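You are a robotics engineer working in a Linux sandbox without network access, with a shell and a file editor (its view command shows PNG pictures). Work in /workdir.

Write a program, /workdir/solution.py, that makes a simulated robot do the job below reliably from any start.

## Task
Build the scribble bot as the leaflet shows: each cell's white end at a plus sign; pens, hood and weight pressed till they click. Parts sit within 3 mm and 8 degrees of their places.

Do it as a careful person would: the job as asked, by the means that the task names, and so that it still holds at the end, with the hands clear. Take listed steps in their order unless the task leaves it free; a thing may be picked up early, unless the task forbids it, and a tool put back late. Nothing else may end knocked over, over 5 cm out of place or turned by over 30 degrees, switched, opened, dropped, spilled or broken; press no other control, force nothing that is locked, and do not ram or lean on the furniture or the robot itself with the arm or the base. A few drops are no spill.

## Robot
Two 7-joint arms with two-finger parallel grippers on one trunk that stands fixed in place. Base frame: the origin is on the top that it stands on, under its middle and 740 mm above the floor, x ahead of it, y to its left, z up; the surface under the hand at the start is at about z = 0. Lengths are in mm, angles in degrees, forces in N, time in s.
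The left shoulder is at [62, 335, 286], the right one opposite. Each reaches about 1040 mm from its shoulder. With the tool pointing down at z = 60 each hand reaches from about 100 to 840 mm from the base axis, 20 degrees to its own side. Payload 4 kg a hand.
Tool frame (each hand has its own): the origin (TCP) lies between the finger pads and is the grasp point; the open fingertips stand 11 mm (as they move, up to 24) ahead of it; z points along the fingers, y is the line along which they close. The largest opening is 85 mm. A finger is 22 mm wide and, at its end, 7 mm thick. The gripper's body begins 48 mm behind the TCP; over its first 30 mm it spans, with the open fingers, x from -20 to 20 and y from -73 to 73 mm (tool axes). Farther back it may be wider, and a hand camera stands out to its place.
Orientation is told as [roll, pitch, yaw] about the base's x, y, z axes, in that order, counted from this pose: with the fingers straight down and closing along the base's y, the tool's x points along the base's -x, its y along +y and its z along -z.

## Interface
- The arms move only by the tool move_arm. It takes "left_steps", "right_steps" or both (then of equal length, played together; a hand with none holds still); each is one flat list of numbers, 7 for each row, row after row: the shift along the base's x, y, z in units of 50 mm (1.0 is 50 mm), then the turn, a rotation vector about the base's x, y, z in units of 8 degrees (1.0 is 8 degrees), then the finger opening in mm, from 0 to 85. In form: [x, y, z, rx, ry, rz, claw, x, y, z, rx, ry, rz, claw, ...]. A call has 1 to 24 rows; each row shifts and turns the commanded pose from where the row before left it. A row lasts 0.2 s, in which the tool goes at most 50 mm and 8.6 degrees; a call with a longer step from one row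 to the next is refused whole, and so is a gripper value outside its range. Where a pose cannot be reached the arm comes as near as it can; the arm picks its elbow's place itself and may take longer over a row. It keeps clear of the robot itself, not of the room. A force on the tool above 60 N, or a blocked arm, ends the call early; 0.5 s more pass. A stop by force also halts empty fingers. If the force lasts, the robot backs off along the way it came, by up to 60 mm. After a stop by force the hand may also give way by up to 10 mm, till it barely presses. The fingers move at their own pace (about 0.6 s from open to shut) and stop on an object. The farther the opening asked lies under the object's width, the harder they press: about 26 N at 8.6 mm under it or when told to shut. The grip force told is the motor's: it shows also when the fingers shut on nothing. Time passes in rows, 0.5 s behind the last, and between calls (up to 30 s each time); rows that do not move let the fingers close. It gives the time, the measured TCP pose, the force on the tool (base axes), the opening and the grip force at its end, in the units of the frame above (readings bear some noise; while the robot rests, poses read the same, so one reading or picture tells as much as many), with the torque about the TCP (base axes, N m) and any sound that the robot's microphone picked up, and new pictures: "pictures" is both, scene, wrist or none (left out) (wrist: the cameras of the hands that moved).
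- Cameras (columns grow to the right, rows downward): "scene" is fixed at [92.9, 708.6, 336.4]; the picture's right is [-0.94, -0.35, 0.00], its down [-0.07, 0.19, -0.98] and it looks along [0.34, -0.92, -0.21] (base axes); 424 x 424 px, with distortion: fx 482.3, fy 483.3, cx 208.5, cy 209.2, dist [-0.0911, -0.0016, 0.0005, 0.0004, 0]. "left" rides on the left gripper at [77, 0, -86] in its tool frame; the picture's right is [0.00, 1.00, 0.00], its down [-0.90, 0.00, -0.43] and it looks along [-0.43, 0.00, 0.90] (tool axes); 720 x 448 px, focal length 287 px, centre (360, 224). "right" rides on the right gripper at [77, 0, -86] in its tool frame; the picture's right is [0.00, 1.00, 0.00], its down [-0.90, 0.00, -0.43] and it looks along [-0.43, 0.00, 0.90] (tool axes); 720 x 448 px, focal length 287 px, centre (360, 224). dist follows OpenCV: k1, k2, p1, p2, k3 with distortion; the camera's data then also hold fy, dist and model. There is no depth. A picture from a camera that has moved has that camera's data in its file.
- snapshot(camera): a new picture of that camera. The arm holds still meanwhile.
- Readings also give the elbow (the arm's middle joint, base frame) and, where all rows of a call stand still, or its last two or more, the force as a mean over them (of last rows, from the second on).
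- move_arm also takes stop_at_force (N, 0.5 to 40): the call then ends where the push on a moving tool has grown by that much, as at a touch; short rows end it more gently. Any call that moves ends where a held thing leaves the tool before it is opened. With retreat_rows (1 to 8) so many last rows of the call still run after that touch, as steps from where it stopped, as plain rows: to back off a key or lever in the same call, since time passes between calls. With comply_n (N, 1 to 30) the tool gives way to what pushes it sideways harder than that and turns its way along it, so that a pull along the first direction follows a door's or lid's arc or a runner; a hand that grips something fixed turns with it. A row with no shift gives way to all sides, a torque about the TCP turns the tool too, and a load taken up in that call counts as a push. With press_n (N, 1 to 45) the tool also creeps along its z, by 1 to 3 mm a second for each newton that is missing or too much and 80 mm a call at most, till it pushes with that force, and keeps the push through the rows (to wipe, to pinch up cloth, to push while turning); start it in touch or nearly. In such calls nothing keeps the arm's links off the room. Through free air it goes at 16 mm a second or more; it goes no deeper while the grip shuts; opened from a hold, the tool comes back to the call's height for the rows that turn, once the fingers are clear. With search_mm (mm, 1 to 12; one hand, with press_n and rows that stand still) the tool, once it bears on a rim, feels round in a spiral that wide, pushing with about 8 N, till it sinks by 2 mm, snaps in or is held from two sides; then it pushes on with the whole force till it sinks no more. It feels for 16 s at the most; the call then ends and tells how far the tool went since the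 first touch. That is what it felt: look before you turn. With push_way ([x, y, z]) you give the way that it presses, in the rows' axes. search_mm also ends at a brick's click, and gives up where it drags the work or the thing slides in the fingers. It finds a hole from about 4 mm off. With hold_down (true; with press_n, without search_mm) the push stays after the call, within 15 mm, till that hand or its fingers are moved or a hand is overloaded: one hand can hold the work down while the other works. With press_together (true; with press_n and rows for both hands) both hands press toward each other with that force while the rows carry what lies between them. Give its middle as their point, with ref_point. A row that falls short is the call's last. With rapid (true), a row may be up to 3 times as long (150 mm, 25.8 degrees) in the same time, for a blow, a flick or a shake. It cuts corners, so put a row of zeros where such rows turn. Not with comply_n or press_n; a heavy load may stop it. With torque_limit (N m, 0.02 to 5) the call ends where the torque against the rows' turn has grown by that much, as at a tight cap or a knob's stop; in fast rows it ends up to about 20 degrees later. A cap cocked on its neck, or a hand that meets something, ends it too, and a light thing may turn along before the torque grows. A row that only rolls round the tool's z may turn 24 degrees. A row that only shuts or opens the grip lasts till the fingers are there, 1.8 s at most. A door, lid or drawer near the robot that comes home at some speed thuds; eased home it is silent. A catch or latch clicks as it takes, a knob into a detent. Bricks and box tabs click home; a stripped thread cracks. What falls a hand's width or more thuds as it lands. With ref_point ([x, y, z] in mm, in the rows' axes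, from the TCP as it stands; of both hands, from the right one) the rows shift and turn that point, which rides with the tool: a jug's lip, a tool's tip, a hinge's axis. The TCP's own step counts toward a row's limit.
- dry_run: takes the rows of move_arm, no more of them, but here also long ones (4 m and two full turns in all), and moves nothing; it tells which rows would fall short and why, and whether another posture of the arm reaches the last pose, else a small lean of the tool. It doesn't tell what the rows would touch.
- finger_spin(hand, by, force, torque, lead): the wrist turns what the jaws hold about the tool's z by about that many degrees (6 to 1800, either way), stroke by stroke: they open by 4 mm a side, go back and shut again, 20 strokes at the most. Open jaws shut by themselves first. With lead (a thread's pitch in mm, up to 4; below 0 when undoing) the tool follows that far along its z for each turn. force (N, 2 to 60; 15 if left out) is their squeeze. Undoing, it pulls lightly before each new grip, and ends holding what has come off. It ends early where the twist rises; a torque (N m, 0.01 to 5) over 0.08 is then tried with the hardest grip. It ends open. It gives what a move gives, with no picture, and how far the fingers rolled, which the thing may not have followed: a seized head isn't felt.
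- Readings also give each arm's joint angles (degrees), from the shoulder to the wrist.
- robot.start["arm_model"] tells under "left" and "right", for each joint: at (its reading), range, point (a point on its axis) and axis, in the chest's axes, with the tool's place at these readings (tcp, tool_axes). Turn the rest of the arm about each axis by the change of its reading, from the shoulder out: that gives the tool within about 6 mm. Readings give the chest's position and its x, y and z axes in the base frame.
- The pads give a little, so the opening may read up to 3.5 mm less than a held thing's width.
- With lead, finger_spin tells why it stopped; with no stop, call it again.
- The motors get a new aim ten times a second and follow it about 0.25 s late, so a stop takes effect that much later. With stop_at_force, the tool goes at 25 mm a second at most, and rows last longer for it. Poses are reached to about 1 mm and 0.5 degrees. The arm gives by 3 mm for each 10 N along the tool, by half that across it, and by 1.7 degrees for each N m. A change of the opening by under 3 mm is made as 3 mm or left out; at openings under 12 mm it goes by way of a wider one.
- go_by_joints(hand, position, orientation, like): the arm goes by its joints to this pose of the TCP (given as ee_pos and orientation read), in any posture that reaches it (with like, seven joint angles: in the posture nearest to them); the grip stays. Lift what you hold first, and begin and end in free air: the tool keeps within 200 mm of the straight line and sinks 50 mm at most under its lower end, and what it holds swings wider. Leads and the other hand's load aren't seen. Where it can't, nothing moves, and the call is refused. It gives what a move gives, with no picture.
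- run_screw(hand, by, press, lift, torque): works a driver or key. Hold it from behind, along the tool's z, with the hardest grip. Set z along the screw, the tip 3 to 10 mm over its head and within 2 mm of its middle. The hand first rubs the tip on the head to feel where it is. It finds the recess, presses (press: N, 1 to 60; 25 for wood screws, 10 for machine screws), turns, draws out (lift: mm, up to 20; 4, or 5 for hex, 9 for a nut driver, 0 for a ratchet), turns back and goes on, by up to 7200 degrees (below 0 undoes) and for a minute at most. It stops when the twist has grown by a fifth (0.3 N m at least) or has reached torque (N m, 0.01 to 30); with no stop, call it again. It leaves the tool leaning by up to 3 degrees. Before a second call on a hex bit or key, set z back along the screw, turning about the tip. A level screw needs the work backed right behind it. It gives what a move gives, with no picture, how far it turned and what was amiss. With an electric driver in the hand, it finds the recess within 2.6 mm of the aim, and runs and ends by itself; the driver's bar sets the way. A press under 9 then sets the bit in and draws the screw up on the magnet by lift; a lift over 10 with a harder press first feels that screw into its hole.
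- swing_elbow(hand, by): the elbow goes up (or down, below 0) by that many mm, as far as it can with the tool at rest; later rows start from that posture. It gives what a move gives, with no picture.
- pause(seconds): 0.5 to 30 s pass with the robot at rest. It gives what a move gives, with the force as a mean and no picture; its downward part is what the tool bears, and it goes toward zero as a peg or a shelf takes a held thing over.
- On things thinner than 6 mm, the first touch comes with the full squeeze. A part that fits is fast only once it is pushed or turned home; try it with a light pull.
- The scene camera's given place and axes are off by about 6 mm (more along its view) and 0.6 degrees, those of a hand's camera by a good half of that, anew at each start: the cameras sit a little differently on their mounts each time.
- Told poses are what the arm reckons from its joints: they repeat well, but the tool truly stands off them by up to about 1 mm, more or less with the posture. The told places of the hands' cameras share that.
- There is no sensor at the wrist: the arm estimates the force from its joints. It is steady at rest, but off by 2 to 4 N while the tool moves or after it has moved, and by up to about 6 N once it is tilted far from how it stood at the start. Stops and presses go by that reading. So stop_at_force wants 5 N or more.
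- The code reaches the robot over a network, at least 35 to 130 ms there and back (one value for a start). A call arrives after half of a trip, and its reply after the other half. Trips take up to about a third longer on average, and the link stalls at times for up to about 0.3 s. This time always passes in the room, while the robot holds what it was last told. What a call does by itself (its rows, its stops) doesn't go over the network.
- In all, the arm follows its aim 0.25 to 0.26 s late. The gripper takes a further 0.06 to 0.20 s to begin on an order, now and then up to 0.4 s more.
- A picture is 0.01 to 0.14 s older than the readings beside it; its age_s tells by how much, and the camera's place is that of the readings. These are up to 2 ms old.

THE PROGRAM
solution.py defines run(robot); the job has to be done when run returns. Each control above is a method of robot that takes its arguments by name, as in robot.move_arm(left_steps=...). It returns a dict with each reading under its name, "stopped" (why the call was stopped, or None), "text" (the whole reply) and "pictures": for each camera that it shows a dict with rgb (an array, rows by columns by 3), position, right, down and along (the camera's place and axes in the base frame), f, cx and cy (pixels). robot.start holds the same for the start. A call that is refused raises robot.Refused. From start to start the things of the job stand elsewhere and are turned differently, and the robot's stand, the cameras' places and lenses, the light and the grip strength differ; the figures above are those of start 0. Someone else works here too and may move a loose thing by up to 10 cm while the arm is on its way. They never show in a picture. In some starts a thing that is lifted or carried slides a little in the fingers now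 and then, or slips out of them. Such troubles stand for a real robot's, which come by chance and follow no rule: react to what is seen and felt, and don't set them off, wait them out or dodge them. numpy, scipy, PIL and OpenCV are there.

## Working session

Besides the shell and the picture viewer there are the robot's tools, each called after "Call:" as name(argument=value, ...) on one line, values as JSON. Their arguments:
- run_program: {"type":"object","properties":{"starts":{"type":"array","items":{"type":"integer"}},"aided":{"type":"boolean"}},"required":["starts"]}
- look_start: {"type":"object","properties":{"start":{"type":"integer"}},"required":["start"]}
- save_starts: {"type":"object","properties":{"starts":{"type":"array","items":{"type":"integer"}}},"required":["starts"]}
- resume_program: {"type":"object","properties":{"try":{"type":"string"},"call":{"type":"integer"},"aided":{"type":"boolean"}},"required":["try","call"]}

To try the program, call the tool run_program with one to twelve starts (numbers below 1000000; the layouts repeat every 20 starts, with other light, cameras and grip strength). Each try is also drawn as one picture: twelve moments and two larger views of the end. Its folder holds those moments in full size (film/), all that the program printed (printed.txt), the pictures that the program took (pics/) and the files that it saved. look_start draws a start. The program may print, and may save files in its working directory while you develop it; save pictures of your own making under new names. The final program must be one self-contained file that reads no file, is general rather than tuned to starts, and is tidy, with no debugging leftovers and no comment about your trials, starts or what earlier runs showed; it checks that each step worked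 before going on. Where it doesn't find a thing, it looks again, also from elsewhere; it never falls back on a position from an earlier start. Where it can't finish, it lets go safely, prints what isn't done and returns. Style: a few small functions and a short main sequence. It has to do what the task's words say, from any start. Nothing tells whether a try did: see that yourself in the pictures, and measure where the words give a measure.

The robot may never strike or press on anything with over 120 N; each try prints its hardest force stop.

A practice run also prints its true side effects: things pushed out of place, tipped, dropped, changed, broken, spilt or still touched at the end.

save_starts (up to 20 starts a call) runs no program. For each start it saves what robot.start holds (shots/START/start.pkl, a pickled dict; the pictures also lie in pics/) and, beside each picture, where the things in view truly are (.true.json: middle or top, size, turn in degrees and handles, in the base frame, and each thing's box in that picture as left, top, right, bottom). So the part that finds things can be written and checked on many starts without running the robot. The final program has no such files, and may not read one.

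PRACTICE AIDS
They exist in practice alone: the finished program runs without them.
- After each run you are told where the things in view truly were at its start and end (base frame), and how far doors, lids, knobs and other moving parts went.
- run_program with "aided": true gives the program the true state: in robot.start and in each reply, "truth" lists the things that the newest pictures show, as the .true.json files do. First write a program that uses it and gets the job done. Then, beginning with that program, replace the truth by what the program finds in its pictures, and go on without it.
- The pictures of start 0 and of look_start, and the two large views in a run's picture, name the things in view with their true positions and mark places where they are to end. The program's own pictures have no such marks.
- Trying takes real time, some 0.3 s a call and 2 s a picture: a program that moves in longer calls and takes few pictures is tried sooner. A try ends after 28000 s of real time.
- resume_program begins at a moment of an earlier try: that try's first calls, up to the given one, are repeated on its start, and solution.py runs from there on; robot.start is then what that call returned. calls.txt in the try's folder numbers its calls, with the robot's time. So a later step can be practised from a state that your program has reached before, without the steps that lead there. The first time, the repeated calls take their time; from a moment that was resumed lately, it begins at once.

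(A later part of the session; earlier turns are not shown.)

View /workdir/runs/002_start1/pics/000_left.png

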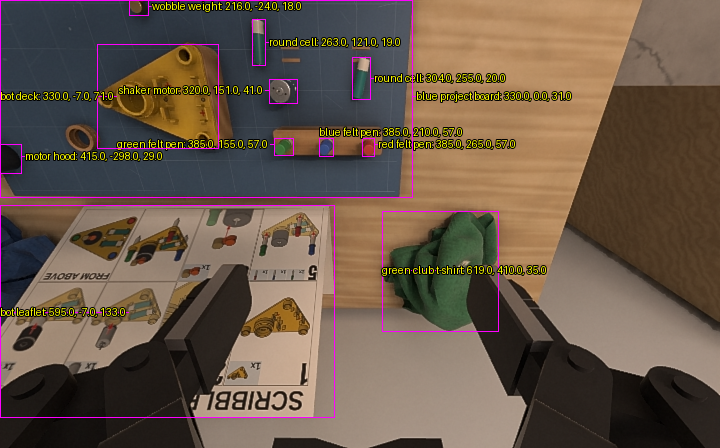

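View /workdir/runs/002_start1/pics/000_scene.png

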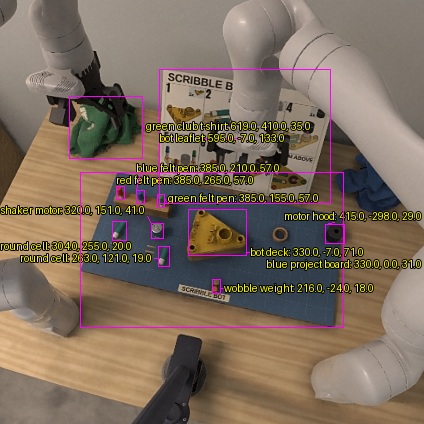

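```bash
cd /workdir; cat > tab.py <<'E'
import json,pickle,numpy as np
for s in range(20):
    d=pickle.load(open(f'shots/{s}/start.pkl','rb'))
    print('==',s,d['left_ee_pos'],d['left_orientation'],d['right_ee_pos'],d['right_orientation'],'scene',d['pictures']['scene']['position'], d['pictures']['left']['f'],d['pictures']['right']['f'],d['pictures']['left'].get('dist'),d['pictures']['left']['rgb'].shape)
    seen={}
    for c in ['left','right','scene']:
        for t in json.load(open(f'shots/{s}/pics/000_{c}.true.json'))['things']:
            seen[(t['name'],tuple(t['centre']))]=t
    for k,t in sorted(seen.items()):
        print('   ',t['name'],t['centre'],t.get('size'),t.get('yaw'),t.get('tilt'),t.get('foot_top_z'), {a:b for a,b in t.items() if a not in('name','centre','size','yaw','tilt','foot_top_z','box','corners','own_corners','top_z','neck','lies_open')} or '')
E
python3 tab.py
```

```text
== 0 [362.7, 99.5, 385.5] [0.0, 0.0, 0.1] [458.5, -291.7, 330.6] [0.0, 0.0, 0.0] scene [ 92.9 708.6 336.4] 286.7 286.7 None (448, 720, 3)
    blue club t-shirt [620.0, -462.0, 37.0] None None None None 
    blue felt pen [385.0, 160.0, 57.0] [16.0, 16.0, 90.0] -90.0 0 [12.0, 102.0] 
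    blue project board [330.0, -50.0, 31.0] [640.0, 300.0, 62.0] -90.0 0 [0.0, 63.0] 
    bot deck [330.0, -57.0, 71.0] [136.0, 122.0, 27.0] -90.0 0 [57.0, 84.0] 
    bot leaflet [595.0, -71.0, 133.0] [420.0, 193.0, 265.0] -90.0 0 [0.0, 265.0] 
    green felt pen [385.0, 105.0, 57.0] [16.0, 16.0, 90.0] -90.0 0 [12.0, 102.0] 
    motor hood [380.0, -348.0, 29.0] [41.0, 41.0, 33.0] 31.0 0 [12.0, 45.0] 
    red felt pen [385.0, 215.0, 57.0] [16.0, 16.0, 90.0] -90.0 0 [12.0, 102.0] 
    round cell [261.0, 22.0, 19.0] [50.0, 14.0, 14.0] -129.0 0 [12.0, 26.0] 
    round cell [300.0, 177.0, 19.0] [50.0, 14.0, 14.0] 159.0 0 [12.0, 26.0] 
    shaker motor [405.0, -245.0, 41.0] [28.0, 28.0, 57.0] -164.0 0 [12.0, 70.0] 
    wobble weight [255.0, -282.0, 18.0] [32.0, 15.0, 12.0] 150.0 0 [12.0, 24.0] 
== 1 [382.8, 254.6, 381.2] [0.0, 0.0, 0.0] [373.4, -44.5, 336.1] [0.0, 0.0, 0.1] scene [-49.5 -65.8 976.4] 286.7 286.7 None (448, 720, 3)
    blue felt pen [385.0, 210.0, 57.0] [16.0, 16.0, 90.0] -90.0 0 [12.0, 102.0] 
    blue project board [330.0, 0.0, 31.0] [640.0, 300.0, 62.0] -90.0 0 [0.0, 63.0] 
    bot deck [330.0, -7.0, 71.0] [136.0, 122.0, 27.0] -90.0 0 [57.0, 84.0] 
    bot leaflet [595.0, -7.0, 133.0] [420.0, 193.0, 265.0] -89.0 0 [0.0, 265.0] 
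    green club t-shirt [619.0, 410.0, 35.0] None None None None 
    green felt pen [385.0, 155.0, 57.0] [16.0, 16.0, 90.0] -90.0 0 [12.0, 102.0] 
    motor hood [415.0, -298.0, 29.0] [41.0, 41.0, 33.0] -144.0 0 [12.0, 45.0] 
    red felt pen [385.0, 265.0, 57.0] [16.0, 16.0, 90.0] -90.0 0 [12.0, 102.0] 
    round cell [263.0, 121.0, 19.0] [50.0, 14.0, 14.0] 175.0 0 [12.0, 26.0] 
    round cell [304.0, 255.0, 20.0] [50.0, 14.0, 14.0] 168.0 3 [12.0, 28.0] 
    shaker motor [320.0, 151.0, 41.0] [28.0, 28.0, 57.0] -25.0 0 [12.0, 70.0] 
    wobble weight [216.0, -24.0, 18.0] [32.0, 15.0, 12.0] -2.0 0 [12.0, 24.0] 
== 2 [421.3, 185.1, 351.6] [0.0, 0.0, 0.0] [428.1, -167.5, 370.0] [0.1, 0.0, 0.1] scene [  88.1   79.2 1007. ] 286.7 286.7 None (448, 720, 3)
    blue felt pen [385.0, 210.0, 57.0] [16.0, 16.0, 90.0] -90.0 0 [12.0, 102.0] 
    blue project board [330.0, 0.0, 31.0] [640.0, 300.0, 62.0] -90.0 0 [0.0, 63.0] 
    bot deck [330.0, -7.0, 71.0] [136.0, 122.0, 27.0] -90.0 0 [57.0, 84.0] 
    bot leaflet [607.0, -4.0, 133.0] [420.0, 193.0, 265.0] -93.0 0 [0.0, 265.0] 
    green club t-shirt [619.0, 410.0, 35.0] None None None None 
    green felt pen [385.0, 155.0, 57.0] [16.0, 16.0, 90.0] -90.0 0 [12.0, 102.0] 
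    motor hood [456.0, -267.0, 29.0] [41.0, 41.0, 33.0] -68.0 0 [12.0, 45.0] 
    red felt pen [385.0, 265.0, 57.0] [16.0, 16.0, 90.0] -90.0 0 [12.0, 102.0] 
    round cell [231.0, 190.0, 19.0] [50.0, 14.0, 14.0] 121.0 0 [12.0, 26.0] 
    round cell [420.0, 232.0, 19.0] [50.0, 14.0, 14.0] -75.0 0 [12.0, 26.0] 
    shaker motor [466.0, -119.0, 41.0] [28.0, 28.0, 57.0] -151.0 0 [12.0, 70.0] 
    wobble weight [204.0, -33.0, 18.0] [32.0, 15.0, 12.0] 44.0 0 [12.0, 24.0] 
== 3 [485.5, 521.5, 327.7] [0.0, 0.0, 0.0] [375.4, 22.5, 370.2] [0.0, 0.0, 0.0] scene [   9.2  163.4 1044.3] 286.7 286.7 None (448, 720, 3)
    blue felt pen [385.0, 310.0, 57.0] [16.0, 16.0, 90.0] -90.0 0 [12.0, 102.0] 
    blue project board [330.0, 100.0, 31.0] [640.0, 300.0, 62.0] -90.0 0 [0.0, 63.0] 
    bot deck [330.0, 93.0, 71.0] [136.0, 122.0, 27.0] -90.0 0 [57.0, 84.0] 
    bot leaflet [602.0, 134.0, 133.0] [420.0, 193.0, 265.0] -91.0 0 [0.0, 265.0] 
    green club t-shirt [619.0, 510.0, 35.0] None None None None 
    green felt pen [385.0, 255.0, 57.0] [16.0, 16.0, 90.0] -90.0 0 [12.0, 102.0] 
    motor hood [264.0, -4.0, 29.0] [41.0, 41.0, 33.0] -169.0 0 [12.0, 45.0] 
    red felt pen [385.0, 365.0, 57.0] [16.0, 16.0, 90.0] -90.0 0 [12.0, 102.0] 
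    round cell [257.0, 178.0, 19.0] [50.0, 14.0, 14.0] -148.0 0 [12.0, 26.0] 
    round cell [319.0, 324.0, 19.0] [50.0, 14.0, 14.0] -116.0 0 [12.0, 26.0] 
    shaker motor [437.0, 59.0, 41.0] [28.0, 28.0, 57.0] 121.0 0 [12.0, 70.0] 
    wobble weight [292.0, -144.0, 18.0] [32.0, 15.0, 12.0] 173.0 0 [12.0, 24.0] 
== 4 [327.4, 185.7, 396.7] [0.0, 0.0, 0.1] [358.8, -115.9, 358.1] [0.1, -0.1, -0.1] scene [  36.6 -113.   971.3] 286.7 286.7 None (448, 720, 3)
    blue felt pen [385.0, 210.0, 57.0] [16.0, 16.0, 90.0] -90.0 0 [12.0, 102.0] 
    blue project board [330.0, 0.0, 31.0] [640.0, 300.0, 62.0] -90.0 0 [0.0, 63.0] 
    bot deck [330.0, -7.0, 71.0] [136.0, 122.0, 27.0] -90.0 0 [57.0, 84.0] 
    bot leaflet [600.0, 0.0, 133.0] [420.0, 193.0, 265.0] -90.0 0 [0.0, 265.0] 
    green felt pen [385.0, 155.0, 57.0] [16.0, 16.0, 90.0] -90.0 0 [12.0, 102.0] 
    motor hood [291.0, -260.0, 29.0] [41.0, 41.0, 33.0] 76.0 0 [12.0, 45.0] 
    red felt pen [385.0, 265.0, 57.0] [16.0, 16.0, 90.0] -90.0 0 [12.0, 102.0] 
    round cell [197.0, 237.0, 19.0] [50.0, 14.0, 14.0] 118.0 0 [12.0, 26.0] 
    round cell [275.0, 255.0, 19.0] [50.0, 14.0, 14.0] -90.0 0 [12.0, 26.0] 
    shaker motor [349.0, -143.0, 41.0] [28.0, 28.0, 57.0] -81.0 0 [12.0, 70.0] 
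    wobble weight [247.0, 27.0, 18.0] [32.0, 15.0, 12.0] -94.0 0 [12.0, 24.0] 
== 5 [411.6, 355.5, 372.2] [0.0, -0.1, 0.1] [372.8, -49.8, 400.3] [0.0, 0.0, 0.0] scene [  33.7   27.4 1079.7] 286.7 286.7 None (448, 720, 3)
    blue felt pen [335.0, 260.0, 57.0] [16.0, 16.0, 90.0] -90.0 0 [12.0, 102.0] 
    blue project board [280.0, 50.0, 31.0] [640.0, 300.0, 62.0] -90.0 0 [0.0, 63.0] 
    bot deck [280.0, 43.0, 71.0] [136.0, 122.0, 27.0] -90.0 0 [57.0, 84.0] 
    bot leaflet [557.0, 63.0, 133.0] [420.0, 193.0, 265.0] -93.0 0 [0.0, 265.0] 
    green club t-shirt [569.0, 460.0, 35.0] None None None None 
    green felt pen [335.0, 205.0, 57.0] [16.0, 16.0, 90.0] -90.0 0 [12.0, 102.0] 
    motor hood [418.0, -214.0, 29.0] [41.0, 41.0, 33.0] 45.0 0 [12.0, 45.0] 
    red felt pen [335.0, 315.0, 57.0] [16.0, 16.0, 90.0] -90.0 0 [12.0, 102.0] 
    round cell [151.0, 182.0, 19.0] [50.0, 14.0, 14.0] 24.0 0 [12.0, 26.0] 
    round cell [153.0, 282.0, 19.0] [50.0, 14.0, 14.0] -74.0 0 [12.0, 26.0] 
    shaker motor [395.0, 84.0, 41.0] [28.0, 28.0, 57.0] -68.0 0 [12.0, 70.0] 
    wobble weight [224.0, -43.0, 18.0] [32.0, 15.0, 12.0] 31.0 0 [12.0, 24.0] 
== 6 [410.0, 539.9, 302.0] [0.0, -0.2, 0.0] [370.3, 64.4, 360.7] [0.0, 0.0, 0.2] scene [  -1.5  145.4 1068.1] 286.7 286.7 None (448, 720, 3)
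    blue felt pen [335.0, 260.0, 57.0] [16.0, 16.0, 90.0] -90.0 0 [12.0, 102.0] 
    blue project board [280.0, 50.0, 31.0] [640.0, 300.0, 62.0] -90.0 0 [0.0, 63.0] 
    bot deck [280.0, 43.0, 71.0] [136.0, 122.0, 27.0] -90.0 0 [57.0, 84.0] 
    bot leaflet [562.0, 133.0, 133.0] [420.0, 193.0, 265.0] -90.0 0 [0.0, 265.0] 
    green club t-shirt [569.0, 460.0, 35.0] None None None None 
    green felt pen [335.0, 205.0, 57.0] [16.0, 16.0, 90.0] -90.0 0 [12.0, 102.0] 
    motor hood [200.0, 42.0, 29.0] [41.0, 41.0, 33.0] -129.0 0 [12.0, 45.0] 
    red felt pen [335.0, 315.0, 57.0] [16.0, 16.0, 90.0] -90.0 0 [12.0, 102.0] 
    round cell [202.0, 231.0, 19.0] [50.0, 14.0, 14.0] -79.0 0 [12.0, 26.0] 
    round cell [225.0, 305.0, 19.0] [50.0, 14.0, 14.0] -90.0 0 [12.0, 26.0] 
    shaker motor [281.0, 166.0, 41.0] [28.0, 28.0, 57.0] -22.0 0 [12.0, 70.0] 
    wobble weight [310.0, -183.0, 18.0] [32.0, 15.0, 12.0] 131.0 0 [12.0, 24.0] 
== 7 [478.6, 405.2, 328.1] [0.0, -0.1, 0.0] [371.7, -57.2, 309.0] [0.0, 0.0, 0.1] scene [ -23.4   63.2 1062.4] 286.7 286.7 None (448, 720, 3)
    blue felt pen [385.0, 260.0, 57.0] [16.0, 16.0, 90.0] -90.0 0 [12.0, 102.0] 
    blue project board [330.0, 50.0, 31.0] [640.0, 300.0, 62.0] -90.0 0 [0.0, 63.0] 
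    bot deck [330.0, 43.0, 71.0] [136.0, 122.0, 27.0] -90.0 0 [57.0, 84.0] 
    bot leaflet [607.0, 30.0, 133.0] [420.0, 193.0, 265.0] -90.0 0 [0.0, 265.0] 
    green club t-shirt [619.0, 460.0, 35.0] None None None None 
    green felt pen [385.0, 205.0, 57.0] [16.0, 16.0, 90.0] -90.0 0 [12.0, 102.0] 
    motor hood [145.0, -145.0, 20.0] [41.0, 41.0, 33.0] -90.0 90 [-5.0, 45.0] 
    red felt pen [385.0, 315.0, 57.0] [16.0, 16.0, 90.0] -90.0 0 [12.0, 102.0] 
    round cell [212.0, 240.0, 19.0] [50.0, 14.0, 14.0] -162.0 0 [12.0, 26.0] 
    round cell [240.0, 317.0, 19.0] [50.0, 14.0, 14.0] 131.0 0 [12.0, 26.0] 
    shaker motor [464.0, -144.0, 41.0] [28.0, 28.0, 57.0] 37.0 0 [12.0, 70.0] 
    wobble weight [270.0, -239.0, 18.0] [32.0, 15.0, 12.0] -117.0 0 [12.0, 24.0] 
== 8 [416.7, 194.7, 316.0] [0.0, 0.0, 0.1] [328.2, -183.2, 403.4] [0.1, -0.1, 0.2] scene [ -6.4 126.8 994.3] 286.7 286.7 None (448, 720, 3)
    blue felt pen [385.0, 210.0, 57.0] [16.0, 16.0, 90.0] -90.0 0 [12.0, 102.0] 
    blue project board [330.0, 0.0, 31.0] [640.0, 300.0, 62.0] -90.0 0 [0.0, 63.0] 
    bot deck [330.0, -7.0, 71.0] [136.0, 122.0, 27.0] -90.0 0 [57.0, 84.0] 
    bot leaflet [608.0, 12.0, 133.0] [420.0, 193.0, 265.0] -91.0 0 [0.0, 265.0] 
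    green club t-shirt [619.0, 410.0, 35.0] None None None None 
    green felt pen [385.0, 155.0, 57.0] [16.0, 16.0, 90.0] -90.0 0 [12.0, 102.0] 
    motor hood [296.0, -287.0, 29.0] [41.0, 41.0, 33.0] -79.0 0 [12.0, 45.0] 
    red felt pen [385.0, 265.0, 57.0] [16.0, 16.0, 90.0] -90.0 0 [12.0, 102.0] 
    round cell [207.0, 240.0, 19.0] [50.0, 14.0, 14.0] -14.0 0 [12.0, 26.0] 
    round cell [219.0, 169.0, 19.0] [50.0, 14.0, 14.0] 12.0 0 [12.0, 26.0] 
    shaker motor [315.0, -198.0, 41.0] [28.0, 28.0, 57.0] -46.0 0 [12.0, 70.0] 
    wobble weight [217.0, -172.0, 18.0] [32.0, 15.0, 12.0] -29.0 0 [12.0, 24.0] 
== 9 [415.7, 196.2, 361.3] [0.0, 0.0, 0.0] [442.5, -125.1, 304.8] [0.0, 0.0, 0.0] scene [-164.8 -122.2 1322.9] 286.7 286.7 None (448, 720, 3)
    blue club t-shirt [620.0, -412.0, 37.0] None None None None 
    blue felt pen [385.0, 210.0, 57.0] [16.0, 16.0, 90.0] -90.0 0 [12.0, 102.0] 
    blue project board [330.0, 0.0, 31.0] [640.0, 300.0, 62.0] -90.0 0 [0.0, 63.0] 
    bot deck [330.0, -7.0, 71.0] [136.0, 122.0, 27.0] -90.0 0 [57.0, 84.0] 
    bot leaflet [606.0, -5.0, 133.0] [420.0, 193.0, 265.0] -87.0 0 [0.0, 265.0] 
    green club t-shirt [619.0, 410.0, 35.0] None None None None 
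    green felt pen [385.0, 155.0, 57.0] [16.0, 16.0, 90.0] -90.0 0 [12.0, 102.0] 
    motor hood [144.0, -203.0, 20.0] [41.0, 41.0, 33.0] 88.0 90 [-5.0, 45.0] 
    red felt pen [385.0, 265.0, 57.0] [16.0, 16.0, 90.0] -90.0 0 [12.0, 102.0] 
    round cell [239.0, 251.0, 19.0] [50.0, 14.0, 14.0] -64.0 0 [12.0, 26.0] 
    round cell [249.0, 136.0, 19.0] [50.0, 14.0, 14.0] -86.0 0 [12.0, 26.0] 
    shaker motor [284.0, -134.0, 41.0] [28.0, 28.0, 57.0] -34.0 0 [12.0, 70.0] 
    wobble weight [209.0, -137.0, 18.0] [32.0, 15.0, 12.0] 2.0 0 [12.0, 24.0] 
== 10 [424.4, 177.2, 351.5] [0.0, 0.0, 0.0] [439.4, -136.8, 349.6] [0.0, -0.2, -0.1] scene [ 96.9  83.1 995.6] 286.7 286.7 None (448, 720, 3)
    blue felt pen [385.0, 210.0, 57.0] [16.0, 16.0, 90.0] -90.0 0 [12.0, 102.0] 
    blue project board [330.0, 0.0, 31.0] [640.0, 300.0, 62.0] -90.0 0 [0.0, 63.0] 
    bot deck [330.0, -7.0, 71.0] [136.0, 122.0, 27.0] -90.0 0 [57.0, 84.0] 
    bot leaflet [604.0, 45.0, 133.0] [420.0, 193.0, 265.0] -89.0 0 [0.0, 265.0] 
    green club t-shirt [619.0, 410.0, 35.0] None None None None 
    green felt pen [385.0, 155.0, 57.0] [16.0, 16.0, 90.0] -90.0 0 [12.0, 102.0] 
    motor hood [339.0, -273.0, 29.0] [41.0, 41.0, 33.0] -99.0 0 [12.0, 45.0] 
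    red felt pen [385.0, 265.0, 57.0] [16.0, 16.0, 90.0] -90.0 0 [12.0, 102.0] 
    round cell [257.0, 187.0, 19.0] [50.0, 14.0, 14.0] 47.0 0 [12.0, 26.0] 
    round cell [421.0, 275.0, 19.0] [50.0, 14.0, 14.0] 104.0 0 [12.0, 26.0] 
    shaker motor [427.0, -116.0, 41.0] [28.0, 28.0, 57.0] 76.0 0 [12.0, 70.0] 
    wobble weight [164.0, -160.0, 7.0] [32.0, 15.0, 12.0] 105.0 91 [-1.0, 15.0] 
== 11 [412.1, 204.9, 308.0] [0.0, 0.0, 0.2] [444.4, -115.3, 305.3] [0.1, 0.1, 0.0] scene [ -46.9  -75.5 1364.5] 286.7 286.7 None (448, 720, 3)
    blue club t-shirt [620.0, -412.0, 37.0] None None None None 
    blue felt pen [385.0, 210.0, 57.0] [16.0, 16.0, 90.0] -90.0 0 [12.0, 102.0] 
    blue project board [330.0, 0.0, 31.0] [640.0, 300.0, 62.0] -90.0 0 [0.0, 63.0] 
    bot deck [330.0, -7.0, 71.0] [136.0, 122.0, 27.0] -90.0 0 [57.0, 84.0] 
    bot leaflet [607.0, 61.0, 133.0] [420.0, 193.0, 265.0] -87.0 0 [0.0, 265.0] 
    green club t-shirt [619.0, 410.0, 35.0] None None None None 
    green felt pen [385.0, 155.0, 57.0] [16.0, 16.0, 90.0] -90.0 0 [12.0, 102.0] 
    motor hood [213.0, -31.0, 29.0] [41.0, 41.0, 33.0] 134.0 0 [12.0, 45.0] 
    red felt pen [385.0, 265.0, 57.0] [16.0, 16.0, 90.0] -90.0 0 [12.0, 102.0] 
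    round cell [202.0, 68.0, 19.0] [50.0, 14.0, 14.0] 58.0 0 [12.0, 26.0] 
    round cell [229.0, 169.0, 19.0] [50.0, 14.0, 14.0] 39.0 0 [12.0, 26.0] 
    shaker motor [511.0, -176.0, 14.0] [28.0, 28.0, 57.0] 101.0 90 [-6.0, 33.0] 
    wobble weight [457.0, -253.0, 18.0] [32.0, 15.0, 12.0] -32.0 0 [12.0, 24.0] 
== 12 [376.1, 263.6, 378.7] [0.0, 0.0, 0.0] [446.6, -109.8, 323.2] [0.0, 0.0, 0.0] scene [  82.1   43.8 1000.9] 286.7 286.7 None (448, 720, 3)
    blue felt pen [385.0, 210.0, 57.0] [16.0, 16.0, 90.0] -90.0 0 [12.0, 102.0] 
    blue project board [330.0, 0.0, 31.0] [640.0, 300.0, 62.0] -90.0 0 [0.0, 63.0] 
    bot deck [330.0, -7.0, 71.0] [136.0, 122.0, 27.0] -90.0 0 [57.0, 84.0] 
    bot leaflet [608.0, -13.0, 133.0] [420.0, 193.0, 265.0] -92.0 0 [0.0, 265.0] 
    green club t-shirt [619.0, 410.0, 35.0] None None None None 
    green felt pen [385.0, 155.0, 57.0] [16.0, 16.0, 90.0] -90.0 0 [12.0, 102.0] 
    motor hood [257.0, -73.0, 29.0] [41.0, 41.0, 33.0] 42.0 0 [12.0, 45.0] 
    red felt pen [385.0, 265.0, 57.0] [16.0, 16.0, 90.0] -90.0 0 [12.0, 102.0] 
    round cell [212.0, 196.0, 19.0] [50.0, 14.0, 14.0] -85.0 0 [12.0, 26.0] 
    round cell [225.0, 60.0, 19.0] [50.0, 14.0, 14.0] 115.0 0 [12.0, 26.0] 
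    shaker motor [409.0, -130.0, 41.0] [28.0, 28.0, 57.0] 78.0 0 [12.0, 70.0] 
    wobble weight [233.0, -281.0, 18.0] [32.0, 15.0, 12.0] 3.0 0 [12.0, 24.0] 
== 13 [452.7, 300.5, 330.1] [0.0, 0.0, 0.0] [362.0, -102.1, 382.0] [0.0, 0.0, -0.1] scene [-68.8 745.6 462.3] 286.7 286.7 None (448, 720, 3)
    blue felt pen [385.0, 210.0, 57.0] [16.0, 16.0, 90.0] -90.0 0 [12.0, 102.0] 
    blue project board [330.0, 0.0, 31.0] [640.0, 300.0, 62.0] -90.0 0 [0.0, 63.0] 
    bot deck [330.0, -7.0, 71.0] [136.0, 122.0, 27.0] -90.0 0 [57.0, 84.0] 
    bot leaflet [599.0, -5.0, 133.0] [420.0, 193.0, 265.0] -89.0 0 [0.0, 265.0] 
    green club t-shirt [619.0, 410.0, 35.0] None None None None 
    green felt pen [385.0, 155.0, 57.0] [16.0, 16.0, 90.0] -90.0 0 [12.0, 102.0] 
    motor hood [287.0, -269.0, 29.0] [41.0, 41.0, 33.0] -76.0 0 [12.0, 45.0] 
    red felt pen [385.0, 265.0, 57.0] [16.0, 16.0, 90.0] -90.0 0 [12.0, 102.0] 
    round cell [229.0, 235.0, 19.0] [50.0, 14.0, 14.0] 29.0 0 [12.0, 26.0] 
    round cell [415.0, 317.0, 19.0] [50.0, 14.0, 14.0] -127.0 0 [12.0, 26.0] 
    shaker motor [452.0, 90.0, 41.0] [28.0, 28.0, 57.0] -42.0 0 [12.0, 70.0] 
    wobble weight [409.0, -254.0, 18.0] [32.0, 15.0, 12.0] 36.0 0 [12.0, 24.0] 
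== 14 [363.2, 95.2, 370.7] [0.0, -0.1, 0.0] [473.3, -267.5, 341.4] [0.3, 0.0, -0.1] scene [-7.0000e-01  5.8600e+01  1.0326e+03] 286.7 286.7 None (448, 720, 3)
    blue club t-shirt [570.0, -462.0, 37.0] None None None None 
    blue felt pen [335.0, 160.0, 57.0] [16.0, 16.0, 90.0] -90.0 0 [12.0, 102.0] 
    blue project board [280.0, -50.0, 31.0] [640.0, 300.0, 62.0] -90.0 0 [0.0, 63.0] 
    bot deck [280.0, -57.0, 71.0] [136.0, 122.0, 27.0] -90.0 0 [57.0, 84.0] 
    bot leaflet [550.0, -56.0, 133.0] [420.0, 193.0, 265.0] -90.0 0 [0.0, 265.0] 
    green felt pen [335.0, 105.0, 57.0] [16.0, 16.0, 90.0] -90.0 0 [12.0, 102.0] 
    motor hood [150.0, -267.0, 29.0] [41.0, 41.0, 33.0] 82.0 0 [12.0, 45.0] 
    red felt pen [335.0, 215.0, 57.0] [16.0, 16.0, 90.0] -90.0 0 [12.0, 102.0] 
    round cell [309.0, 197.0, 19.0] [50.0, 14.0, 14.0] -86.0 115 [10.0, 28.0] 
    round cell [373.0, 220.0, 19.0] [50.0, 14.0, 14.0] -109.0 0 [12.0, 26.0] 
    shaker motor [260.0, -186.0, 41.0] [28.0, 28.0, 57.0] 62.0 0 [12.0, 70.0] 
    wobble weight [205.0, -2.0, 18.0] [32.0, 15.0, 12.0] 119.0 0 [12.0, 24.0] 
== 15 [459.6, 10.3, 393.9] [0.0, 0.0, 0.1] [473.4, -438.5, 361.4] [-0.1, 0.0, 0.1] scene [  46.5   12.7 1057.4] 286.7 286.7 None (448, 720, 3)
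    blue club t-shirt [620.0, -512.0, 37.0] None None None None 
    blue felt pen [385.0, 110.0, 57.0] [16.0, 16.0, 90.0] -90.0 0 [12.0, 102.0] 
    blue project board [330.0, -100.0, 31.0] [640.0, 300.0, 62.0] -90.0 0 [0.0, 63.0] 
    bot deck [330.0, -107.0, 71.0] [136.0, 122.0, 27.0] -90.0 0 [57.0, 84.0] 
    bot leaflet [594.0, -49.0, 133.0] [420.0, 193.0, 265.0] -90.0 0 [0.0, 265.0] 
    green felt pen [385.0, 55.0, 57.0] [16.0, 16.0, 90.0] -90.0 0 [12.0, 102.0] 
    motor hood [441.0, -368.0, 29.0] [41.0, 41.0, 33.0] 132.0 0 [12.0, 45.0] 
    red felt pen [385.0, 165.0, 57.0] [16.0, 16.0, 90.0] -90.0 0 [12.0, 102.0] 
    round cell [92.0, 41.0, 7.0] [50.0, 14.0, 14.0] -57.0 91 [0.0, 14.0] 
    round cell [199.0, 4.0, 19.0] [50.0, 14.0, 14.0] 57.0 0 [12.0, 26.0] 
    shaker motor [309.0, -251.0, 41.0] [28.0, 28.0, 57.0] 62.0 0 [12.0, 70.0] 
    wobble weight [267.0, -356.0, 18.0] [32.0, 15.0, 12.0] 55.0 0 [12.0, 24.0] 
== 16 [438.2, 448.6, 345.9] [0.0, 0.0, 0.0] [376.3, -0.0, 385.9] [0.0, 0.0, 0.0] scene [-101.    -3.8 1059.1] 286.7 286.7 None (448, 720, 3)
    blue felt pen [335.0, 260.0, 57.0] [16.0, 16.0, 90.0] -90.0 0 [12.0, 102.0] 
    blue project board [280.0, 50.0, 31.0] [640.0, 300.0, 62.0] -90.0 0 [0.0, 63.0] 
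    bot deck [280.0, 43.0, 71.0] [136.0, 122.0, 27.0] -90.0 0 [57.0, 84.0] 
    bot leaflet [555.0, 83.0, 133.0] [420.0, 193.0, 265.0] -93.0 0 [0.0, 265.0] 
    green club t-shirt [569.0, 460.0, 35.0] None None None None 
    green felt pen [335.0, 205.0, 57.0] [16.0, 16.0, 90.0] -90.0 0 [12.0, 102.0] 
    motor hood [364.0, -286.0, 23.0] [41.0, 41.0, 33.0] -53.0 23 [-3.0, 50.0] 
    red felt pen [335.0, 315.0, 57.0] [16.0, 16.0, 90.0] -90.0 0 [12.0, 102.0] 
    round cell [162.0, 289.0, 19.0] [50.0, 14.0, 14.0] -125.0 0 [12.0, 26.0] 
    round cell [225.0, 305.0, 19.0] [50.0, 14.0, 14.0] -90.0 0 [12.0, 26.0] 
    shaker motor [269.0, 162.0, 41.0] [28.0, 28.0, 57.0] 77.0 0 [12.0, 70.0] 
    wobble weight [195.0, 28.0, 18.0] [32.0, 15.0, 12.0] 120.0 0 [12.0, 24.0] 
== 17 [459.6, 290.1, 335.7] [-0.1, 0.0, 0.1] [439.4, -135.7, 325.8] [0.0, 0.0, 0.0] scene [   3.4   79.7 1069. ] 286.7 286.7 None (448, 720, 3)
    blue felt pen [335.0, 160.0, 57.0] [16.0, 16.0, 90.0] -90.0 0 [12.0, 102.0] 
    blue project board [280.0, -50.0, 31.0] [640.0, 300.0, 62.0] -90.0 0 [0.0, 63.0] 
    bot deck [280.0, -57.0, 71.0] [136.0, 122.0, 27.0] -90.0 0 [57.0, 84.0] 
    bot leaflet [550.0, -50.0, 133.0] [420.0, 193.0, 265.0] -90.0 0 [0.0, 265.0] 
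    green club t-shirt [569.0, 360.0, 35.0] None None None None 
    green felt pen [335.0, 105.0, 57.0] [16.0, 16.0, 90.0] -90.0 0 [12.0, 102.0] 
    motor hood [185.0, -222.0, 29.0] [41.0, 41.0, 33.0] 18.0 0 [12.0, 45.0] 
    red felt pen [335.0, 215.0, 57.0] [16.0, 16.0, 90.0] -90.0 0 [12.0, 102.0] 
    round cell [187.0, 131.0, 19.0] [50.0, 14.0, 14.0] 178.0 0 [12.0, 26.0] 
    round cell [196.0, 214.0, 19.0] [50.0, 14.0, 14.0] 111.0 0 [12.0, 26.0] 
    shaker motor [382.0, 53.0, 41.0] [28.0, 28.0, 57.0] 42.0 0 [12.0, 70.0] 
    wobble weight [446.0, -298.0, 7.0] [32.0, 15.0, 12.0] 93.0 91 [-1.0, 15.0] 
== 18 [388.6, 246.5, 350.6] [0.1, 0.0, 0.0] [360.5, -107.8, 396.2] [0.0, 0.0, 0.0] scene [   2.8  125.3 1002. ] 286.7 286.7 None (448, 720, 3)
    blue felt pen [385.0, 210.0, 57.0] [16.0, 16.0, 90.0] -90.0 0 [12.0, 102.0] 
    blue project board [330.0, 0.0, 31.0] [640.0, 300.0, 62.0] -90.0 0 [0.0, 63.0] 
    bot deck [330.0, -7.0, 71.0] [136.0, 122.0, 27.0] -90.0 0 [57.0, 84.0] 
    bot leaflet [609.0, -71.0, 133.0] [420.0, 193.0, 265.0] -89.0 0 [0.0, 265.0] 
    green club t-shirt [619.0, 410.0, 35.0] None None None None 
    green felt pen [385.0, 155.0, 57.0] [16.0, 16.0, 90.0] -90.0 0 [12.0, 102.0] 
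    motor hood [381.0, -313.0, 29.0] [41.0, 41.0, 33.0] -168.0 0 [12.0, 45.0] 
    red felt pen [385.0, 265.0, 57.0] [16.0, 16.0, 90.0] -90.0 0 [12.0, 102.0] 
    round cell [187.0, 108.0, 19.0] [50.0, 14.0, 14.0] 31.0 0 [12.0, 26.0] 
    round cell [204.0, 179.0, 19.0] [50.0, 14.0, 14.0] -23.0 0 [12.0, 26.0] 
    shaker motor [445.0, 48.0, 41.0] [28.0, 28.0, 57.0] 129.0 0 [12.0, 70.0] 
    wobble weight [220.0, -225.0, 18.0] [32.0, 15.0, 12.0] 83.0 0 [12.0, 24.0] 
== 19 [413.5, 201.5, 361.8] [0.0, 0.0, 0.0] [437.4, -141.3, 296.8] [0.0, 0.0, 0.1] scene [  6.7 -46.5 996.6] 286.7 286.7 None (448, 720, 3)
    blue club t-shirt [620.0, -412.0, 37.0] None None None None 
    blue felt pen [385.0, 210.0, 57.0] [16.0, 16.0, 90.0] -90.0 0 [12.0, 102.0] 
    blue project board [330.0, 0.0, 31.0] [640.0, 300.0, 62.0] -90.0 0 [0.0, 63.0] 
    bot deck [330.0, -7.0, 71.0] [136.0, 122.0, 27.0] -90.0 0 [57.0, 84.0] 
    bot leaflet [611.0, 16.0, 133.0] [420.0, 193.0, 265.0] -91.0 0 [0.0, 265.0] 
    green club t-shirt [619.0, 410.0, 35.0] None None None None 
    green felt pen [385.0, 155.0, 57.0] [16.0, 16.0, 90.0] -90.0 0 [12.0, 102.0] 
    motor hood [256.0, -149.0, 29.0] [41.0, 41.0, 33.0] -37.0 0 [12.0, 45.0] 
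    red felt pen [385.0, 265.0, 57.0] [16.0, 16.0, 90.0] -90.0 0 [12.0, 102.0] 
    round cell [201.0, 231.0, 19.0] [50.0, 14.0, 14.0] 26.0 0 [12.0, 26.0] 
    round cell [241.0, 49.0, 19.0] [50.0, 14.0, 14.0] 121.0 0 [12.0, 26.0] 
    shaker motor [430.0, -92.0, 41.0] [28.0, 28.0, 57.0] -14.0 0 [12.0, 70.0] 
    wobble weight [308.0, -258.0, 18.0] [32.0, 15.0, 12.0] 164.0 0 [12.0, 24.0] 
```

```bash
cd /workdir; mkdir -p v; cat > mont.py <<'E'
import cv2,numpy as np
for k in range(4):
    rows=[]
    for s in range(5*k,5*k+5):
        ims=[cv2.imread(f'shots/{s}/pics/000_{c}.png') for c in ['left','right','scene']]
        ims=[cv2.resize(i,(int(i.shape[1]*336/i.shape[0]),336),interpolation=cv2.INTER_AREA) for i in ims]
        r=np.hstack(ims); cv2.putText(r,str(s),(5,25),0,1,(0,0,255),2); rows.append(r)
    w=max(r.shape[1] for r in rows)
    cv2.imwrite(f'v/m{k}.png',np.vstack([np.pad(r,((0,0),(0,w-r.shape[1]),(0,0))) for r in rows]))
E
python3 mont.py
```

```text
(no output)
```

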